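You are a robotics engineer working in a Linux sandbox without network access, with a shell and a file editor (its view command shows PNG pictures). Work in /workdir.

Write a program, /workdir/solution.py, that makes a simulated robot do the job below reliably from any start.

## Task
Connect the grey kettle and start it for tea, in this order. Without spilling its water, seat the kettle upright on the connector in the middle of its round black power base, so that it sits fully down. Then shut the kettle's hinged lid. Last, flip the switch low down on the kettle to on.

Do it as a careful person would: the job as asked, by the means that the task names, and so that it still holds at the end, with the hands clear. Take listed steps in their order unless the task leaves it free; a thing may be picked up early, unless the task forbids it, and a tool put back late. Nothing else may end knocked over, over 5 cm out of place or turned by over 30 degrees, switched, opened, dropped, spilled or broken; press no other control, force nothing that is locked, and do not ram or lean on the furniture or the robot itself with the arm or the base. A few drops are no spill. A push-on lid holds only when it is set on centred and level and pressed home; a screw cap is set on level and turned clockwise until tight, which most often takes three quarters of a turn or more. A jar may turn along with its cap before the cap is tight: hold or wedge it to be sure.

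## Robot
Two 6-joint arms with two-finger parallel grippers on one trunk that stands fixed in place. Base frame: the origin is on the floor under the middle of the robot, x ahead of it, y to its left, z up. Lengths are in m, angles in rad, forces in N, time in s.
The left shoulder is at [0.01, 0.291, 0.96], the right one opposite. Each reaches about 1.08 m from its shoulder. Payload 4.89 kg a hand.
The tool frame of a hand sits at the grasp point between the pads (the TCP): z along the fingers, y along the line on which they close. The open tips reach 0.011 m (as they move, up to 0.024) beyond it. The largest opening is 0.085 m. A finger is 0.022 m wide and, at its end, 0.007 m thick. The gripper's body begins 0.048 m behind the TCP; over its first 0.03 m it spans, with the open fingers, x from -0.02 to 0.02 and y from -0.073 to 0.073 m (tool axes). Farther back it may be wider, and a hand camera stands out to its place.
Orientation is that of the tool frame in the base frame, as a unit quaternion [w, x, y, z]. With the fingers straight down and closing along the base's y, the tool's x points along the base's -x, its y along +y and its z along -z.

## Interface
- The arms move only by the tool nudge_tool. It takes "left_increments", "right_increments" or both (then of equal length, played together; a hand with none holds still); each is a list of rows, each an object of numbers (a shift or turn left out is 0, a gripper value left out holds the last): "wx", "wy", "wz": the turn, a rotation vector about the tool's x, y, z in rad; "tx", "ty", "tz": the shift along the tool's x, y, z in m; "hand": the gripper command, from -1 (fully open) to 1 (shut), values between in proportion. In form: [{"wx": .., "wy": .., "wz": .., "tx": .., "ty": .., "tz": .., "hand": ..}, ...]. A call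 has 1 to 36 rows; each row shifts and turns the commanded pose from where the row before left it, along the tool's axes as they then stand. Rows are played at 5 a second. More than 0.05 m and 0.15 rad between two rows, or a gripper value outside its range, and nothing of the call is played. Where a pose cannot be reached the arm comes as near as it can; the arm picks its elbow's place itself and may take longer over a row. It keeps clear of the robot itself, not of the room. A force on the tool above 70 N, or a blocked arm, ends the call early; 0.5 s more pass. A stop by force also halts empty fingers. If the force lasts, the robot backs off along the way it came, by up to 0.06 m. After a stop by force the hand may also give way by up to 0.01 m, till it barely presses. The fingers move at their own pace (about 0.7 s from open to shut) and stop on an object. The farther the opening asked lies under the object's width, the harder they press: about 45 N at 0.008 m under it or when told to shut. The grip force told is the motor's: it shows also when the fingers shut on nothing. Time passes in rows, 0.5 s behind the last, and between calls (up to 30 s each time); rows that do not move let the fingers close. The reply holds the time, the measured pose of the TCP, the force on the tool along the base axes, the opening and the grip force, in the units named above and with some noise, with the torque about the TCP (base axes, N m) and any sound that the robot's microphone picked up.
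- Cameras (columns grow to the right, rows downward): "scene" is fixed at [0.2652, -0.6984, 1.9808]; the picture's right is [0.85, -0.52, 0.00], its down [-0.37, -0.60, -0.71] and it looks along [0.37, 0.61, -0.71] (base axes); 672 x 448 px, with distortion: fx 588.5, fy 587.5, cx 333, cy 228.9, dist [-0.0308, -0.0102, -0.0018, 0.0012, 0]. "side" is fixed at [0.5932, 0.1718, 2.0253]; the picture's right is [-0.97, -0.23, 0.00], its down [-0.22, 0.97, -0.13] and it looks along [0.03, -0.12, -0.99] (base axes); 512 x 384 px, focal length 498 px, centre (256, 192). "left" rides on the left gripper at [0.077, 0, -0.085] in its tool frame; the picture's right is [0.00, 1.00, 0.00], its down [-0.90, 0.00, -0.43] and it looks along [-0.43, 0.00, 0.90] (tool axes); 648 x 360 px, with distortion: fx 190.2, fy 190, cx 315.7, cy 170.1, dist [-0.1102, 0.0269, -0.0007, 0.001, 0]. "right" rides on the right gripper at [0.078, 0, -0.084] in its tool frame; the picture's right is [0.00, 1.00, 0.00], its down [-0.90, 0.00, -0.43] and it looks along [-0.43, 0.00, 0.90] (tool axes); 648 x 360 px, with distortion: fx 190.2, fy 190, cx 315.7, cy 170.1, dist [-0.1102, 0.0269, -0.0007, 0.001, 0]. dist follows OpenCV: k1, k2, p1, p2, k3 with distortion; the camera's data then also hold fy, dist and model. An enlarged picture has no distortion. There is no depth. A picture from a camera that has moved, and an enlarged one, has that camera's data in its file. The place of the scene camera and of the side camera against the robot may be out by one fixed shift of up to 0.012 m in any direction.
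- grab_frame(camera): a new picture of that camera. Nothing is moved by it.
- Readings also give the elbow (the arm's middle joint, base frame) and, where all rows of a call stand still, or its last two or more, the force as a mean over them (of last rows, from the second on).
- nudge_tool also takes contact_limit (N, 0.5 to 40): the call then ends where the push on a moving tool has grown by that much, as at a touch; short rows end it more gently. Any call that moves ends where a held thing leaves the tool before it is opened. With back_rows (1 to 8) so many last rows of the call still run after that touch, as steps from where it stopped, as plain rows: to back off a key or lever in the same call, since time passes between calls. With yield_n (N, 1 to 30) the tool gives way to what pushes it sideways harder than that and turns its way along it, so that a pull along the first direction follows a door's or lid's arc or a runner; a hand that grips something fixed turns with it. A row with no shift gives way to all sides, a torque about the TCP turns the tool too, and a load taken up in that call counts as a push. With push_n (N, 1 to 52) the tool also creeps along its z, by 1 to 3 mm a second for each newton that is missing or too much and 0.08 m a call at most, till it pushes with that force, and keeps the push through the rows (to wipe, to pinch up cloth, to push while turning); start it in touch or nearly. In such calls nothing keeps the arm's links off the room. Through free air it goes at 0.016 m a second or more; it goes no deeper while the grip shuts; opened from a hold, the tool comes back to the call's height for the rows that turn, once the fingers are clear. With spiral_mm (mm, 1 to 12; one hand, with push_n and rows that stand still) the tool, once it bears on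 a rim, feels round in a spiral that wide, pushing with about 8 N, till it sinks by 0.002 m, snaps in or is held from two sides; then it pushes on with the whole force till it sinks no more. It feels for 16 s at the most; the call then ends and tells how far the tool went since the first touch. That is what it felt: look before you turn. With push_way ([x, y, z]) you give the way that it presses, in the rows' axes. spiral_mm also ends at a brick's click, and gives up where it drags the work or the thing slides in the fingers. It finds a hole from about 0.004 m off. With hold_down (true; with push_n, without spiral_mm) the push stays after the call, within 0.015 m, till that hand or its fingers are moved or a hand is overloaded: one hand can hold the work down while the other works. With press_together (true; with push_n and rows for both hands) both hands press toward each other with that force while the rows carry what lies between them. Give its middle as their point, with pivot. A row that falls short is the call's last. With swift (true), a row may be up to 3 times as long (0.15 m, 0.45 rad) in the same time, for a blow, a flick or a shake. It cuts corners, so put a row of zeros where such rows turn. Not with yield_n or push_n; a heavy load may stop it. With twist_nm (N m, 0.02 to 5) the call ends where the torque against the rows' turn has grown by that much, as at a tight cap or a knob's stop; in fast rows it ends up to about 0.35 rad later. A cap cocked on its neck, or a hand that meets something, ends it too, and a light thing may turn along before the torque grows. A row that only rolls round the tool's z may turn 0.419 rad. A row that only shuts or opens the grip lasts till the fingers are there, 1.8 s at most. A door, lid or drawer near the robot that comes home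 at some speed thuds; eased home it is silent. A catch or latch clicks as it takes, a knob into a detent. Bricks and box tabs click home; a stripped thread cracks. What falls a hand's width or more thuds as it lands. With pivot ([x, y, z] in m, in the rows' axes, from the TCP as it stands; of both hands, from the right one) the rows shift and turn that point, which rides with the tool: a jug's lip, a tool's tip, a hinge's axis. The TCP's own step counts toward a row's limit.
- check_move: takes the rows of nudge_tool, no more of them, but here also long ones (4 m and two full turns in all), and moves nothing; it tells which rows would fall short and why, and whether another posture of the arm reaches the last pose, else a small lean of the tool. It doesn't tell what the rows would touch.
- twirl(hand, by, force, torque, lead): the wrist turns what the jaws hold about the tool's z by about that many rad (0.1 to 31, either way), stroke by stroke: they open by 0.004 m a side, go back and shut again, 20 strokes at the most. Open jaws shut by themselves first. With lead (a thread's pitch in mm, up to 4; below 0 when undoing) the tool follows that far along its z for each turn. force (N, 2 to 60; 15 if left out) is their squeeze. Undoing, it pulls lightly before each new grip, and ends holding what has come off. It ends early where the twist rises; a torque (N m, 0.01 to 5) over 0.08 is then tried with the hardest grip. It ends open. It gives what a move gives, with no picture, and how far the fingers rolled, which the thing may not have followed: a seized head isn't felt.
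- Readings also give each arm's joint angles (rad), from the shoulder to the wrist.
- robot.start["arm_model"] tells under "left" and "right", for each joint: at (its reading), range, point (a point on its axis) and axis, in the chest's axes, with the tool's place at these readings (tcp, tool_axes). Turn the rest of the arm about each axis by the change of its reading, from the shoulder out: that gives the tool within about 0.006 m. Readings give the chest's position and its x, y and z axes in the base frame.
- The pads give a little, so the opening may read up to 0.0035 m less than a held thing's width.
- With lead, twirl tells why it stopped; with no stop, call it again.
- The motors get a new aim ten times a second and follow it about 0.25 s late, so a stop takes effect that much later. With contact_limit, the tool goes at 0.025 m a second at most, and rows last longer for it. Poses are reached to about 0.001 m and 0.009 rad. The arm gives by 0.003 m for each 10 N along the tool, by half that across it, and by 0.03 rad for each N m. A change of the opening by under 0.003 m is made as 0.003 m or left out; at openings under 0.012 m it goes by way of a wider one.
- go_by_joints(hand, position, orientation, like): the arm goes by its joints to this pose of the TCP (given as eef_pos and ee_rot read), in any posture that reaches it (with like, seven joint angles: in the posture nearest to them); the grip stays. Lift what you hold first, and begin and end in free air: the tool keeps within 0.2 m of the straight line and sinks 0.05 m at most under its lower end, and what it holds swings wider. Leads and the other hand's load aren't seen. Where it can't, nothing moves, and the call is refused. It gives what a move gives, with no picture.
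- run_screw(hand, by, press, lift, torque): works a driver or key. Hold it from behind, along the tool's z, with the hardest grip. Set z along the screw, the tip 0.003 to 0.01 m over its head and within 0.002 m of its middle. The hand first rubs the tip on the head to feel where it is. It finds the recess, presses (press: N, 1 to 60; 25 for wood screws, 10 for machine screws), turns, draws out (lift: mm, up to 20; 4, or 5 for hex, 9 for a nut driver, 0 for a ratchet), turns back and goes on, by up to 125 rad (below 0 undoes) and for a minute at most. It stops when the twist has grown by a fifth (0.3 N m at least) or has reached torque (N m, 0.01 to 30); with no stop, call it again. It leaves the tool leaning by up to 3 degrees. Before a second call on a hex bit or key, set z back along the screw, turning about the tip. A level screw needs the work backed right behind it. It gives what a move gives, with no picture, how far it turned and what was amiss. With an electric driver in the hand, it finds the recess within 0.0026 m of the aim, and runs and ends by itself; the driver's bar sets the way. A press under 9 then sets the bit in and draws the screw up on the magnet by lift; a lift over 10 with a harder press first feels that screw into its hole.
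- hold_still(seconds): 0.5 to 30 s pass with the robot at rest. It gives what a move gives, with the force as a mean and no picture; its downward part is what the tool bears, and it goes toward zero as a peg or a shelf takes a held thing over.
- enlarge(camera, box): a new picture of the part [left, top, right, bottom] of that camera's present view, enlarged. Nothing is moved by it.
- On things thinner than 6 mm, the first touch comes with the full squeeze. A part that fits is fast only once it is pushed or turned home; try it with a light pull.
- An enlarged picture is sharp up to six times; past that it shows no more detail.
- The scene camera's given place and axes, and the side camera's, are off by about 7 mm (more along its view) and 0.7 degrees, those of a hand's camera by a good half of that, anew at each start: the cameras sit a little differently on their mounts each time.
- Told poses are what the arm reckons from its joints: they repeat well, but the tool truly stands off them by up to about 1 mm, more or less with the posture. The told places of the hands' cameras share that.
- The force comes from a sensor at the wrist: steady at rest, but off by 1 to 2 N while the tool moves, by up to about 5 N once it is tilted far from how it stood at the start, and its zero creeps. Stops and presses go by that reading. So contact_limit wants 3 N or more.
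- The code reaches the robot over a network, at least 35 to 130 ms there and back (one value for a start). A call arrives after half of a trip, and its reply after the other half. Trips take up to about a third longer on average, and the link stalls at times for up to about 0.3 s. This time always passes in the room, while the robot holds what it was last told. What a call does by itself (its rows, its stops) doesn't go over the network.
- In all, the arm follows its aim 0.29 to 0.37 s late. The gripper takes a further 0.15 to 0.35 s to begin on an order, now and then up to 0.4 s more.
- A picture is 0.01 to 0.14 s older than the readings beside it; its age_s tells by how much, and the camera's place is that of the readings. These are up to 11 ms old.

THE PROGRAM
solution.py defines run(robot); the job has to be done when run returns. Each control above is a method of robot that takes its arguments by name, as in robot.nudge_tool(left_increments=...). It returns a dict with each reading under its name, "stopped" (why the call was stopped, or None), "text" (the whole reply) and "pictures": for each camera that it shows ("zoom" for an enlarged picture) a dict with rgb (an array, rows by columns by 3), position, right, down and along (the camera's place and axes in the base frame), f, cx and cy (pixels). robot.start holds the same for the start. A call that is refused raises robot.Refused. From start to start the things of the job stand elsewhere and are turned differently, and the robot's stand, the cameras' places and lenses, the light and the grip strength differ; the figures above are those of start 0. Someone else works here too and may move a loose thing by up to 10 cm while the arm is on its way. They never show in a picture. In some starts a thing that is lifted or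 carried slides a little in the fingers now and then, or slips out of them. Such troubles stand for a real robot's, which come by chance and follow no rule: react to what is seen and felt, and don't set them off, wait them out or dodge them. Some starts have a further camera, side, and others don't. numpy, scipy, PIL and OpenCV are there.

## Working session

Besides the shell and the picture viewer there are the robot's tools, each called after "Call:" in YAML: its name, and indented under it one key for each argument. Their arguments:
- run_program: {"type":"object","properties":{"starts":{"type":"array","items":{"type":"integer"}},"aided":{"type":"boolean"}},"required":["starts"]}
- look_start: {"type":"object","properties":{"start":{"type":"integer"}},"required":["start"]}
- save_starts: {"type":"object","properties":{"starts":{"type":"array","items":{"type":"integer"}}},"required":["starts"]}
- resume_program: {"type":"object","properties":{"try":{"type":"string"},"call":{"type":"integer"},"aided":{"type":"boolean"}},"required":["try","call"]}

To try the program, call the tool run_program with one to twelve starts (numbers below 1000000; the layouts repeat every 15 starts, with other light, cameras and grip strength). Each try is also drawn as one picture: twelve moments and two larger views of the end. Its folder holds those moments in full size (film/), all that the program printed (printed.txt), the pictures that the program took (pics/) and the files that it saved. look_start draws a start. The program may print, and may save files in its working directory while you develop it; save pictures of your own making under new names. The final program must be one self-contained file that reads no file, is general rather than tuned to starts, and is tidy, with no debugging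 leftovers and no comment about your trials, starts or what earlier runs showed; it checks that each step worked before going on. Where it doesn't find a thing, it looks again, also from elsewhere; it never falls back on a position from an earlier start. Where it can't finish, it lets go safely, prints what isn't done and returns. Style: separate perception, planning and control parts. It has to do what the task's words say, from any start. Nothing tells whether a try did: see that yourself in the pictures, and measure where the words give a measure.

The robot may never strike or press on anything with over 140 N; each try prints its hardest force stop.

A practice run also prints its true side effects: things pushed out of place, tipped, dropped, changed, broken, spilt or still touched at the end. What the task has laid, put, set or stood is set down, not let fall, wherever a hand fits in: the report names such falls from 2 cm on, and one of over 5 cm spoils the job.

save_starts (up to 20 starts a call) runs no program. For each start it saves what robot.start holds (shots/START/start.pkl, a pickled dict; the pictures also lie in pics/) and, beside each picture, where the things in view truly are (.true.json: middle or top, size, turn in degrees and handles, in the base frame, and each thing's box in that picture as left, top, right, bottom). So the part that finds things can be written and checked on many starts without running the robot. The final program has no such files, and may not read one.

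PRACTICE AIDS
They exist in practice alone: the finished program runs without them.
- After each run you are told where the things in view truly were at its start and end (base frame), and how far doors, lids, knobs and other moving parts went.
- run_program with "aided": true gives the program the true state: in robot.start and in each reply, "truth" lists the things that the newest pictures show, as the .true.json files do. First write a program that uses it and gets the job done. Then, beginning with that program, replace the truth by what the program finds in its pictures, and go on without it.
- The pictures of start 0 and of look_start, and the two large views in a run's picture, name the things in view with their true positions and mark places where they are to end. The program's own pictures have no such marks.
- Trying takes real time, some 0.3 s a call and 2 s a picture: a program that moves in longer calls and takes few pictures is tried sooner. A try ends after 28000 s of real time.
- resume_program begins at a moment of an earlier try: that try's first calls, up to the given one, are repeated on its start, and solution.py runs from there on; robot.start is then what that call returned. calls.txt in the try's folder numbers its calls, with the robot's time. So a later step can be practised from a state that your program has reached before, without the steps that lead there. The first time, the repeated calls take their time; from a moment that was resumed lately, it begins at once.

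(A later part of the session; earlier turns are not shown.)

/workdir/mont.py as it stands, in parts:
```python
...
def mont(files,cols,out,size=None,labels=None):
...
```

```bash
cd /workdir; ls; ls dev runs; cat dev/lib.py; cat dev/e2.py
```

```text
dev
mont.py
pics
runs
shots
solution.py
start0
summ.py
view
dev:
e1.py
e2.py
lib.py
rect.py
tri.py

runs:
002_start12
003_start11
004_start11
005_start11
006_start11
007_start11
008_start8
009_start11
010_start101
010_start11
010_start116
010_start26
010_start41
010_start56
010_start71
010_start86
011_start101
011_start26
import numpy as np, cv2, pickle
from scipy.spatial.transform import Rotation as Rot
np.set_printoptions(precision=4, suppress=True, linewidth=150)
def quat2R(q): return Rot.from_quat([q[1],q[2],q[3],q[0]]).as_matrix()
def R2quat(R):
    q=Rot.from_matrix(R).as_quat(); return [float(q[3]),float(q[0]),float(q[1]),float(q[2])]
def rv2R(v): return cv2.Rodrigues(np.asarray(v,float))[0]
def R2rv(R): return Rot.from_matrix(R).as_rotvec()
def Rz(a): return rv2R([0,0,a])
def toolR(heading,tilt,roll=0.):
    """tool leaning by tilt from straight down, pointing to heading"""
    return Rz(heading)@rv2R([0,-tilt,0])@np.diag([-1.,1,-1])@Rz(roll)
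class Kin:
    def __init__(s,start,side):
        m=start['arm_model'][side]; idx=[0,1,3,4,5,6]; s.idx=idx
        C=np.array(start['chest axes']).T; c=np.array(start['chest position'])
        s.at=np.array(m['at'])[idx]; s.lim=np.array(m['range'])[idx]
        s.pt=np.array(m['point'])[idx]@C.T+c; s.ax=np.array(m['axis'])[idx]@C.T
        s.ax/=np.linalg.norm(s.ax,axis=1)[:,None]
        s.tcp=C@np.array(m['tcp'])+c; s.R0=Rot.from_matrix(C@np.array(m['tool_axes']).T).as_matrix()
    def fk(s,q):
        R=np.eye(3); t=np.zeros(3); P=[];A=[]
        for i in range(6):
            P.append(R@s.pt[i]+t); A.append(R@s.ax[i])
            Ri=rv2R(s.ax[i]*(q[i]-s.at[i])); t=R@(s.pt[i]-Ri@s.pt[i])+t; R=R@Ri
        return R@s.tcp+t,R@s.R0,np.array(P),np.array(A)
    def ik(s,p,R,q,it=30):
        q=np.array(q,float)
        for _ in range(it):
            pp,RR,P,A=s.fk(q); e=np.r_[p-pp,0.3*cv2.Rodrigues(R@RR.T)[0].ravel()]
            if np.linalg.norm(e)<1e-4: return q,True
            J=np.vstack([np.cross(A,pp-P).T,0.3*A.T])
            dq=J.T@np.linalg.solve(J@J.T+1e-5*np.eye(6),e); dq*=min(1,0.4/np.abs(dq).max())
            q=np.clip(q+dq,s.lim[:,0],s.lim[:,1])
        return q,False
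class Arm:
    def __init__(s,robot,side):
        s.robot=robot; s.side=side; s.r=robot.start; s.kin=Kin(robot.start,side) if 'arm_model' in robot.start else None
    def pose(s): return np.array(s.r[s.side+'_eef_pos']),quat2R(s.r[s.side+'_ee_rot'])
    def F(s): return np.array(s.r[s.side+'_contact_force'])
    def T(s): return np.array(s.r[s.side+'_wrist_torque'])
    def rows(s,rows,**kw):
        for i in range(0,len(rows),36):
            s.r=s.robot.nudge_tool(**{s.side+'_increments':rows[i:i+36]},**kw)
            if s.r['stopped']: print('STOP',s.r['stopped']); break
        return s.r
    def move(s,p1,R1=None,step=0.04,rot=0.12,hand=None,**kw):
        p0,R0=s.pose(); R1=R0 if R1 is None else R1; p1=np.array(p1,float)
        w=R2rv(R0.T@R1); n=max(1,int(np.ceil(max(np.linalg.norm(p1-p0)/step,np.linalg.norm(w)/rot))))
        rows=[]
        for i in range(n):
            t=(R0@rv2R(w*i/n)).T@(p1-p0)/n
            rows.append(dict(zip(('tx','ty','tz','wx','wy','wz'),map(float,np.r_[t,w/n]))))
            if hand is not None: rows[-1]['hand']=hand
        return s.rows(rows,**kw)
    def shift(s,d,**kw): return s.move(s.pose()[0]+np.array(d),**kw)
    def grip(s,h): return s.rows([{'hand':h}])
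    def still(s,t=0.5): s.r=s.robot.hold_still(seconds=t); return s.r
    def show(s,tag=''):
        p,R=s.pose(); r=s.r
        print(f"{tag:10s} t={r['t']} p={p} z={R[:,2]} F={s.F()} T={s.T()} w={r[s.side+'_width']} g={r[s.side+'_grip_force']}", r.get('sound',''))
def project(p,X):
    d=np.atleast_2d(X)-p['position']; z=d@p['along']; x=d@p['right']/z; y=d@p['down']/z
    if 'dist' in p:
        k1,k2,p1,p2,k3=p['dist']; r2=x*x+y*y; g=1+r2*(k1+r2*(k2+r2*k3))
        x,y=x*g+2*p1*x*y+p2*(r2+2*x*x),y*g+p1*(r2+2*y*y)+2*p2*x*y
    return np.c_[p['cx']+p['f']*x,p['cy']+p.get('fy',p['f'])*y]
def ray(p,uv):
    uv=np.atleast_2d(np.array(uv,float)); K=np.array([[p['f'],0,p['cx']],[0,p.get('fy',p['f']),p['cy']],[0,0,1.]])
    xy=cv2.undistortPoints(uv[:,None],K,np.array(p.get('dist',np.zeros(5)),float))[:,0]
    d=xy[:,:1]*p['right']+xy[:,1:]*p['down']+p['along']; return d/np.linalg.norm(d,axis=1)[:,None]
def camnow(robot,cam,arm=None):
    p=dict(robot.start['pictures'][cam])
    if arm is not None:
        s=robot.start; p0=np.array(s[cam+'_eef_pos']); R0=quat2R(s[cam+'_ee_rot']); p1,R1=arm.pose(); D=R1@R0.T
        p['position']=p1+D@(p['position']-p0)
        for k in('right','down','along'): p[k]=D@p[k]
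    return p
def zoom(robot,cam,c,h,arm=None):
    p=camnow(robot,cam,arm); c=np.array(c); u,v=project(p,c)[0]; w=p['f']*h/((c-p['position'])@p['along'])
    H,W=p['rgb'].shape[:2]
    try: return robot.enlarge(camera=cam,box=[int(max(0,u-w)),int(max(0,v-w)),int(min(W,u+w)),int(min(H,v+w))])
    except robot.Refused as e: print('refused',e)
def truth(r): return {t['name'].split()[-1]:t for t in r['truth']}
def kaxis(T):
    k=T['kettle']; a=np.radians(k['yaw']); return np.array(k['centre'][:2])-0.0315*np.array([np.cos(a),np.sin(a)]),a
def loadpic(f):
    import json
    p=json.load(open(f[:-4]+'.json'))
    for k in('position','right','down','along','dist'):
        if k in p: p[k]=np.array(p[k],float)
    p['rgb']=cv2.imread(f)[:,:,::-1].copy(); return p
def kshow(robot,tag='',arm=None):
    r=robot.grab_frame(camera='scene'); T=truth(r); k=T['kettle']
    lid=[t['now'] for t in r['truth'] if t['name']=='kettle lid']
    print('    K',tag,k['centre'],'yaw',k['yaw'],'tilt',k['tilt'],k['foot_top_z'],k['handles'],'lid',lid); return T
def truth(r): return {t['name'].split()[-1]:t for t in r['truth'] if t['name'].startswith('kettle')}
def wrows(R,d,n): return [dict(zip(('tx','ty','tz'),map(float,R.T@np.array(d)/n)))]*n
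def ik2(kin,p,R,flip):
    """closed form; returns q or None, and key points"""
    P,A=kin.pt,kin.ax; B=P[0]; up=np.array([0,0,1.])
    n0=A[1]; u0=np.cross(n0,up); z0=kin.R0[:,2]
    W0=P[5]+z0*((P[4]-P[5])@z0); L6=(kin.tcp-W0)@z0; d4=(W0-B)@n0; d5=(W0-P[3])@A[4]
    pl=lambda X,u:complex((X-B)@u,X[2]-P[1][2])
    e0=pl(P[2],u0); w0=pl(P[3],u0); l1,l2=abs(e0),abs(w0-e0)
    W=p-L6*R[:,2]; d=W-B; rho=np.hypot(d[0],d[1])
    if rho<=abs(d4): return None
    a=np.arctan2(d[1],d[0])-np.arcsin(d4/rho); u=np.array([np.cos(a),np.sin(a),0]); n=np.cross(up,u)
    c=np.cross(n,R[:,2]); s5=np.linalg.norm(c); w2=c/s5*np.sign(np.cross(n0,z0)@A[4])*(-1 if flip else 1)
    w=pl(W-d5*w2,u); k=(l1*l1+abs(w)**2-l2*l2)/(2*l1*abs(w))
    if abs(k)>1: return None
    e=l1*w/abs(w)*np.exp(1j*np.arccos(k)); q=kin.at.copy()
    ang=lambda a_,b_,ax:np.arctan2(np.cross(a_,b_)@ax,a_@b_-(a_@ax)*(b_@ax))
    q[0]+=ang(u0,u,A[0]); d1=-np.angle(e/e0); d2=-np.angle((w-e)/(w0-e0))
    q[1]+=d1; q[2]+=d2-d1
    q[3]+=-np.angle(complex(w2@u,w2[2])/complex(A[4]@u0,A[4][2]))*np.sign(A[3]@n0)-d2*np.sign(A[3]@n0)
    for j,col in ((4,2),(5,0)):
        _,Rq,_,Aq=kin.fk(q); q[j]+=ang(Rq[:,col],R[:,col],Aq[j])
    mid=kin.lim.mean(1); q=(q-mid+np.pi)%(2*np.pi)-np.pi+mid
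    return q
def q7(q): return [float(x) for x in np.insert(q,2,0)]
def hookpose(ax,psi,r0,z0,alpha,depth,beta=0,gamma=0,floor=0.9):
    e=np.array([np.cos(psi),np.sin(psi),0]); up=np.array([0,0,1.]); t=np.cross(up,e)
    x=np.cos(alpha)*e+np.sin(alpha)*up; R=Rz(gamma)@rv2R(-e*beta)@np.c_[x,np.cross(t,x),t]
    return np.r_[ax,floor+z0]+r0*e+depth*R[:,2],R
def hand(D): return 1-2*D/0.0852
def path(arm,poses,**kw):
    p0,R0=poses[0]; rows=[]
    for p,R in poses[1:]:
        rows.append(dict(zip(('tx','ty','tz','wx','wy','wz'),map(float,np.r_[R0.T@(p-p0),R2rv(R0.T@R)])))); p0,R0=p,R
    return arm.rows(rows,**kw)
def run(robot):
    L=Arm(robot,'left'); Rr=Arm(robot,'right'); T=truth(robot.start); rad=np.radians
    Rr.move([0.3,-0.4,1.35]); L.r=Rr.r
    K=lambda:truth(robot.grab_frame(camera='scene'))
    L.move([0.33,0.05,1.3]); ax,yaw=kaxis(T)
    pin=lambda a,up=0:(np.r_[ax,0.9+0.172+up]+0.118*np.array([np.cos(a),np.sin(a),0]),toolR(a+np.pi,rad(18)))
    g,R=pin(yaw); L.move(g-0.07*R[:,2],R,hand=-0.3); L.move(g,R,step=0.02); L.grip(1)
    path(L,[pin(a) for a in np.linspace(yaw,rad(225),12)]); L.show('turned'); L.grip(-0.3); L.rows([{'tz':-0.04}]*2); T=K(); print('turn',ax,kaxis(T))
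    ax,yaw=kaxis(T); p,R=hookpose(ax,yaw,0.1215,0.115,rad(50),-0.08)
    L.move([0.36,0.05,1.3],toolR(0,0))
    L.r=robot.go_by_joints(hand='left',position=list(map(float,p+[0,0,0.15])),orientation=R2quat(R),like=q7(ik2(L.kin,p+[0,0,0.15],R,1))); print(L.r['text'][:60].replace('\n',';'),L.r['left_joint angles'])
    for D,al,beta in [(0.062,44,0),(0.062,44,0),(0.062,44,15),(0.07,40,0)]:
        ax,yaw=kaxis(T); hp=lambda z,a,d:hookpose(ax,yaw,0.1215,z,rad(a),d,rad(beta)); out=[]
        L.move(*hp(0.115,50,-0.07),hand=-1); L.move(*hp(0.115,50,0.006),step=0.02); L.grip(hand(D)); L.move(*hp(0.125,al,0.006),step=0.004,rot=0.03); R=hp(0,al,0)[1]
        def rec():
            T=truth(L.r); out.append(f"{T['kettle']['tilt']}d {T['kettle']['foot_top_z'][0]*1e3-900:.0f}mm y{T['kettle']['yaw']:.0f} {L.F()[2]:.0f}N w{L.r['left_width']*1e3:.1f} g{L.r['left_grip_force']:.0f}"+(' '+str(L.r['sound']) if 'sound' in L.r else '')); return T
        rec()
        for d,n in [([0,0,0.02],4),([0,0,0.025],4),([0,0.1,0],15),([0,-0.1,0],15),([0,0,0.03],4),([0,0,-0.03],4)]:
            L.rows(wrows(R,d,n)); T=rec()
            if L.r['stopped']: break
        if D==0.07: zoom(robot,'side',L.pose()[0],0.2); zoom(robot,'scene',L.pose()[0],0.2); robot.grab_frame(camera='left')
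        print(D,al,beta,'lid',T.get('lid',{}).get('now'),'|'.join(out))
        L.move(*hp(0.125,al,0.006),step=0.005,contact_limit=25); L.move(*hp(0.115,50,0.006),step=0.004,rot=0.03); L.grip(-1); L.move(*hp(0.115,50,-0.07),step=0.02); T=K()
```

```bash
cd /workdir; ls shots/0 shots/0/pics; cat shots/0/pics/000_scene.true.json; cat mont.py; cat dev/rect.py; ls runs/011_start26 runs/011_start26/pics; cat runs/011_start26/printed.txt
```

```text
shots/0:
pics
start.pkl

shots/0/pics:
000_left.json
000_left.png
000_left.true.json
000_right.json
000_right.png
000_right.true.json
000_scene.json
000_scene.png
000_scene.true.json
000_side.json
000_side.png
000_side.true.json
{"time_s": 0.0, "things": [{"name": "kettle", "centre": [0.604, -0.012, 0.998], "size": [0.219, 0.156, 0.196], "yaw": 163.0, "tilt": 0, "foot_top_z": [0.9, 1.096], "handles": [[0.515, 0.016, 1.013]], "box": [251, 251, 355, 361]}, {"name": "kettle base", "centre": [0.974, 0.189, 0.911], "size": [0.179, 0.179, 0.023], "yaw": 50.0, "tilt": 0, "foot_top_z": [0.9, 0.923], "box": [355, 192, 422, 236]}, {"name": "kettle lid", "centre": [0.583, -0.006, 1.156], "handles": [[0.563, 0.001, 1.176]], "moves": "turns", "axis": [-0.29, -0.96, 0.0], "pivot": [0.575, -0.003, 1.099], "now": 82.0, "shut_open": [0.0, 82.0], "box": [272, 226, 296, 287]}, {"name": "kettle switch", "centre": [0.609, 0.087, 0.922], "handles": [[0.608, 0.092, 0.926]], "moves": "turns", "axis": [-0.98, -0.22, 0.0], "pivot": [0.618, 0.049, 0.922], "now": 0.0, "shut_open": [0.0, 14.0], "box": [276, 291, 284, 302]}]}import cv2, numpy as np, sys
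def mont(files,cols,out,size=None,labels=None):
    ims=[cv2.imread(f) if isinstance(f,str) else f for f in files]
    if size is None: size=(ims[0].shape[1],ims[0].shape[0])
    ims=[cv2.resize(i,size,interpolation=cv2.INTER_AREA if i.shape[1]>size[0] else cv2.INTER_CUBIC) for i in ims]
    for k,i in enumerate(ims):
        cv2.putText(i,str(labels[k] if labels else k),(5,20),0,0.7,(0,255,255),2)
    while len(ims)%cols: ims.append(np.zeros_like(ims[0]))
    cv2.imwrite(out,np.vstack([np.hstack(ims[r:r+cols]) for r in range(0,len(ims),cols)]))
from lib import *
def rect(p,o,e1,e2,r1,r2,res=0.0004,gamma=0.6,grid=0.02):
    a=np.arange(r1[0],r1[1],res); b=np.arange(r2[1],r2[0],-res)
    A,B=np.meshgrid(a,b); X=np.array(o)+A[...,None]*np.array(e1)+B[...,None]*np.array(e2)
    uv=project(p,X.reshape(-1,3)).reshape(*A.shape,2).astype(np.float32)-0.5
    im=cv2.remap(p['rgb'][:,:,::-1],uv[...,0],uv[...,1],cv2.INTER_CUBIC); im=(255*(im/255.)**gamma).astype(np.uint8)
    ov=im.copy()
    if grid:
        for g in np.arange(np.ceil(r1[0]/grid)*grid,r1[1],grid):
            x=int(round((g-r1[0])/res)); cv2.line(ov,(x,0),(x,im.shape[0]),(0,255,0),1); cv2.putText(im,f'{g*100:.0f}',(x+2,12),0,0.45,(0,0,255),1)
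        for g in np.arange(np.ceil(r2[0]/grid)*grid,r2[1],grid):
            y=int(round((r2[1]-g)/res)); cv2.line(ov,(0,y),(im.shape[1],y),(0,255,0),1); cv2.putText(im,f'{g*100:.0f}',(2,y-2),0,0.45,(0,0,255),1)
    return cv2.addWeighted(im,0.8,ov,0.2,0)
if __name__=='__main__':
    a=np.radians(179); e=np.array([np.cos(a),np.sin(a),0]); o=np.array([0.484,0.008,0.9])-0.0315*e
    ims=[rect(loadpic(f'../runs/003_start11/pics/{n}_zoom.png'),o,e,[0,0,1],(-0.1,0.16),(-0.02,0.34)) for n in('018','019','012')]
    cv2.imwrite('../view/a.png',np.hstack(ims))
runs/011_start26:
calls.txt
film
film.png
pics
printed.txt
solution.py

runs/011_start26/pics:
000_left.json
000_left.png
000_right.json
000_right.png
000_scene.json
000_scene.png
000_side.json
000_side.png
011_scene.json
011_scene.png
033_scene.json
033_scene.png
052_scene.json
052_scene.png
071_scene.json
071_scene.png
085_zoom.json
085_zoom.png
086_zoom.json
086_zoom.png
087_left.json
087_left.png
093_scene.json
093_scene.png
turned     t=12.6 p=[ 0.4328 -0.0758  1.0697] z=[ 0.2187  0.2218 -0.9503] F=[2.9 0.2 0. ] T=[ 0.21  0.52 -0.27] w=0.0248 g=19.8 
turn [0.5155 0.0075] (array([ 0.5235, -0.0012]), np.float64(-2.4609142453120048))
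t: 22.2;left_eef_pos: [0.3791, -0.0155, 1.1649];left_ee_rot: [0.506, -0.265, 0.0, 2.108, 0.276, -1.18, -0.698]
0.062 44 0 lid 81.8 0d 0mm y-141 -5N w62.7 g2|2d 6mm y-141 -18N w62.7 g1|2d 31mm y-141 -18N w62.7 g1|2d 31mm y-141 -18N w62.7 g1|2d 30mm y-142 -18N w62.7 g1|2d 61mm y-141 -18N w62.7 g2|2d 31mm y-141 -18N w62.7 g2
0.062 44 0 lid 81.8 0d 0mm y-141 -5N w62.4 g1|3d 6mm y-141 -18N w62.1 g0|3d 31mm y-141 -18N w62.1 g0|3d 31mm y-140 -18N w62.1 g0|3d 31mm y-141 -18N w62.1 g0|3d 60mm y-141 -18N w62.1 g0|3d 31mm y-140 -18N w62.1 g0
0.062 44 15 lid 81.8 0d 0mm y-140 -6N w63.2 g2|2d 6mm y-140 -18N w62.4 g0|2d 30mm y-140 -17N w62.4 g0|3d 30mm y-140 -17N w62.4 g0|3d 31mm y-140 -18N w62.4 g1|3d 60mm y-140 -18N w62.4 g1|3d 30mm y-140 -17N w62.4 g0
0.07 40 0 lid 81.8 0d 0mm y-140 -7N w70.4 g1|2d 10mm y-140 -18N w70.4 g1|2d 35mm y-140 -18N w70.4 g0|2d 35mm y-139 -18N w70.4 g1|2d 35mm y-140 -18N w70.4 g0|2d 65mm y-140 -18N w70.4 g1|2d 35mm y-140 -18N w70.4 g1
```

View /workdir/start0/pics/000_scene.png

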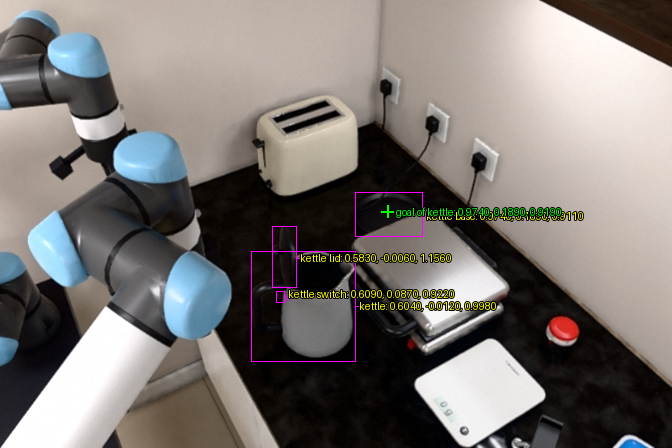

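```bash
cd /workdir; python -c "
from mont import mont
import json
mont([f'shots/{i}/pics/000_side.png' for i in range(15)],4,'view/m_side.png',(512,384))
mont([f'shots/{i}/pics/000_scene.png' for i in range(15)],4,'view/m_scene.png',(504,336))
mont([f'shots/{i}/pics/000_left.png' for i in range(15)],3,'view/m_left.png',(648,360))
import numpy as np,pickle
for i in range(15):
    T={}
    for c in ('scene','side','left','right'):
        for t in json.load(open(f'shots/{i}/pics/000_{c}.true.json'))['things']: T[t['name']]=t
    k=T['kettle'];a=np.radians(k['yaw']);s=pickle.load(open(f'shots/{i}/start.pkl','rb'))
    print(i,np.round(np.array(k['centre'][:2])-0.0315*np.array([np.cos(a),np.sin(a)]),3),k['yaw'],k['size'],T['kettle base']['centre'],T['kettle base']['size'],s['left_eef_pos'],s['right_eef_pos'],np.round(s['pictures']['scene']['position'],2),np.round(s['pictures']['side']['position'],2))
"
```

```text
0 [ 0.634 -0.021] 163.0 [0.219, 0.156, 0.196] [0.974, 0.189, 0.911] [0.179, 0.179, 0.023] [0.3517, 0.1636, 1.2872] [0.3635, -0.1357, 1.2871] [ 0.27 -0.7   1.98] [0.59 0.17 2.03]
1 [0.463 0.086] 8.0 [0.219, 0.156, 0.196] [0.987, 0.232, 0.911] [0.179, 0.179, 0.023] [0.3497, 0.1683, 1.3236] [0.3769, -0.0937, 1.2876] [ 0.64 -0.44  1.91] [ 0.63 -1.17  2.25]
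2 [0.549 0.186] -19.0 [0.219, 0.156, 0.196] [0.925, 0.19, 0.911] [0.179, 0.179, 0.023] [0.3483, 0.322, 1.3119] [0.3857, -0.0427, 1.2866] [ 0.76 -0.55  1.7 ] [ 0.82 -0.99  2.33]
3 [0.484 0.141] -25.0 [0.219, 0.156, 0.196] [0.769, 0.212, 0.911] [0.179, 0.179, 0.023] [0.3217, 0.2166, 1.321] [0.3834, -0.0594, 1.2872] [ 0.82 -0.29  1.83] [ 0.75 -0.98  2.27]
4 [0.463 0.17 ] -53.0 [0.219, 0.156, 0.196] [0.935, 0.232, 0.911] [0.179, 0.179, 0.023] [0.3918, 0.2672, 1.2874] [0.3799, -0.0784, 1.2872] [ 0.33 -1.7   2.31] [0.74 0.23 2.08]
5 [0.454 0.05 ] 120.0 [0.219, 0.156, 0.196] [0.87, 0.305, 0.911] [0.179, 0.179, 0.023] [0.3758, 0.2897, 1.3346] [0.3772, -0.0896, 1.3116] [ 0.61 -0.43  1.83] [ 0.65 -1.22  2.05]
6 [0.464 0.059] -38.0 [0.219, 0.156, 0.196] [0.867, 0.251, 0.911] [0.179, 0.179, 0.023] [0.3556, 0.1552, 1.2867] [0.369, -0.1202, 1.3358] [ 0.73 -0.42  1.85] [ 0.38 -1.27  2.  ]
7 [0.473 0.071] -86.0 [0.219, 0.156, 0.196] [0.95, 0.255, 0.911] [0.179, 0.179, 0.023] [0.3469, 0.1747, 1.2871] [0.3714, -0.1121, 1.3323] [ 0.7  -0.46  1.91] [0.58 0.42 2.07]
8 [ 0.578 -0.075] 130.0 [0.219, 0.156, 0.196] [1.004, 0.243, 0.911] [0.179, 0.179, 0.023] [0.3551, 0.1569, 1.3184] [0.3687, -0.1214, 1.2866] [ 0.88 -0.58  1.76] [0.8  0.2  2.06]
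9 [0.581 0.118] 97.0 [0.219, 0.156, 0.196] [0.84, 0.261, 0.911] [0.179, 0.179, 0.023] [0.367, 0.3005, 1.313] [0.3832, -0.0603, 1.308] [ 0.74 -0.39  1.77] [ 0.43 -0.88  2.32]
10 [0.601 0.078] 110.0 [0.219, 0.156, 0.196] [0.969, 0.219, 0.911] [0.179, 0.179, 0.023] [0.3382, 0.1902, 1.3377] [0.3844, -0.0511, 1.2873] [ 0.72 -0.54  1.71] [ 0.74 -1.13  2.17]
11 [0.515 0.007] 179.0 [0.219, 0.156, 0.196] [0.74, 0.217, 0.911] [0.179, 0.179, 0.023] [0.3273, 0.2083, 1.3487] [0.3799, -0.0798, 1.2874] [0.97 0.42 1.78] [ 0.32 -1.03  2.22]
12 [0.589 0.194] -7.0 [0.219, 0.156, 0.196] [1.05, 0.24, 0.911] [0.179, 0.179, 0.023] [0.3836, 0.2781, 1.2871] [0.3836, -0.0519, 1.3216] [ 0.66 -0.42  1.86] [0.27 0.45 1.88]
13 [ 0.514 -0.076] 61.0 [0.219, 0.156, 0.196] [0.925, 0.19, 0.911] [0.179, 0.179, 0.023] [0.373, 0.1064, 1.2866] [0.3649, -0.1307, 1.2864] [ 0.52 -0.52  1.83] [0.37 0.11 2.01]
14 [0.568 0.145] -121.0 [0.219, 0.156, 0.196] [0.91, 0.262, 0.911] [0.179, 0.179, 0.023] [0.4177, 0.3748, 1.2876] [0.3845, -0.0505, 1.2874] [ 0.81 -0.5   1.73] [0.9  0.38 1.98]
```

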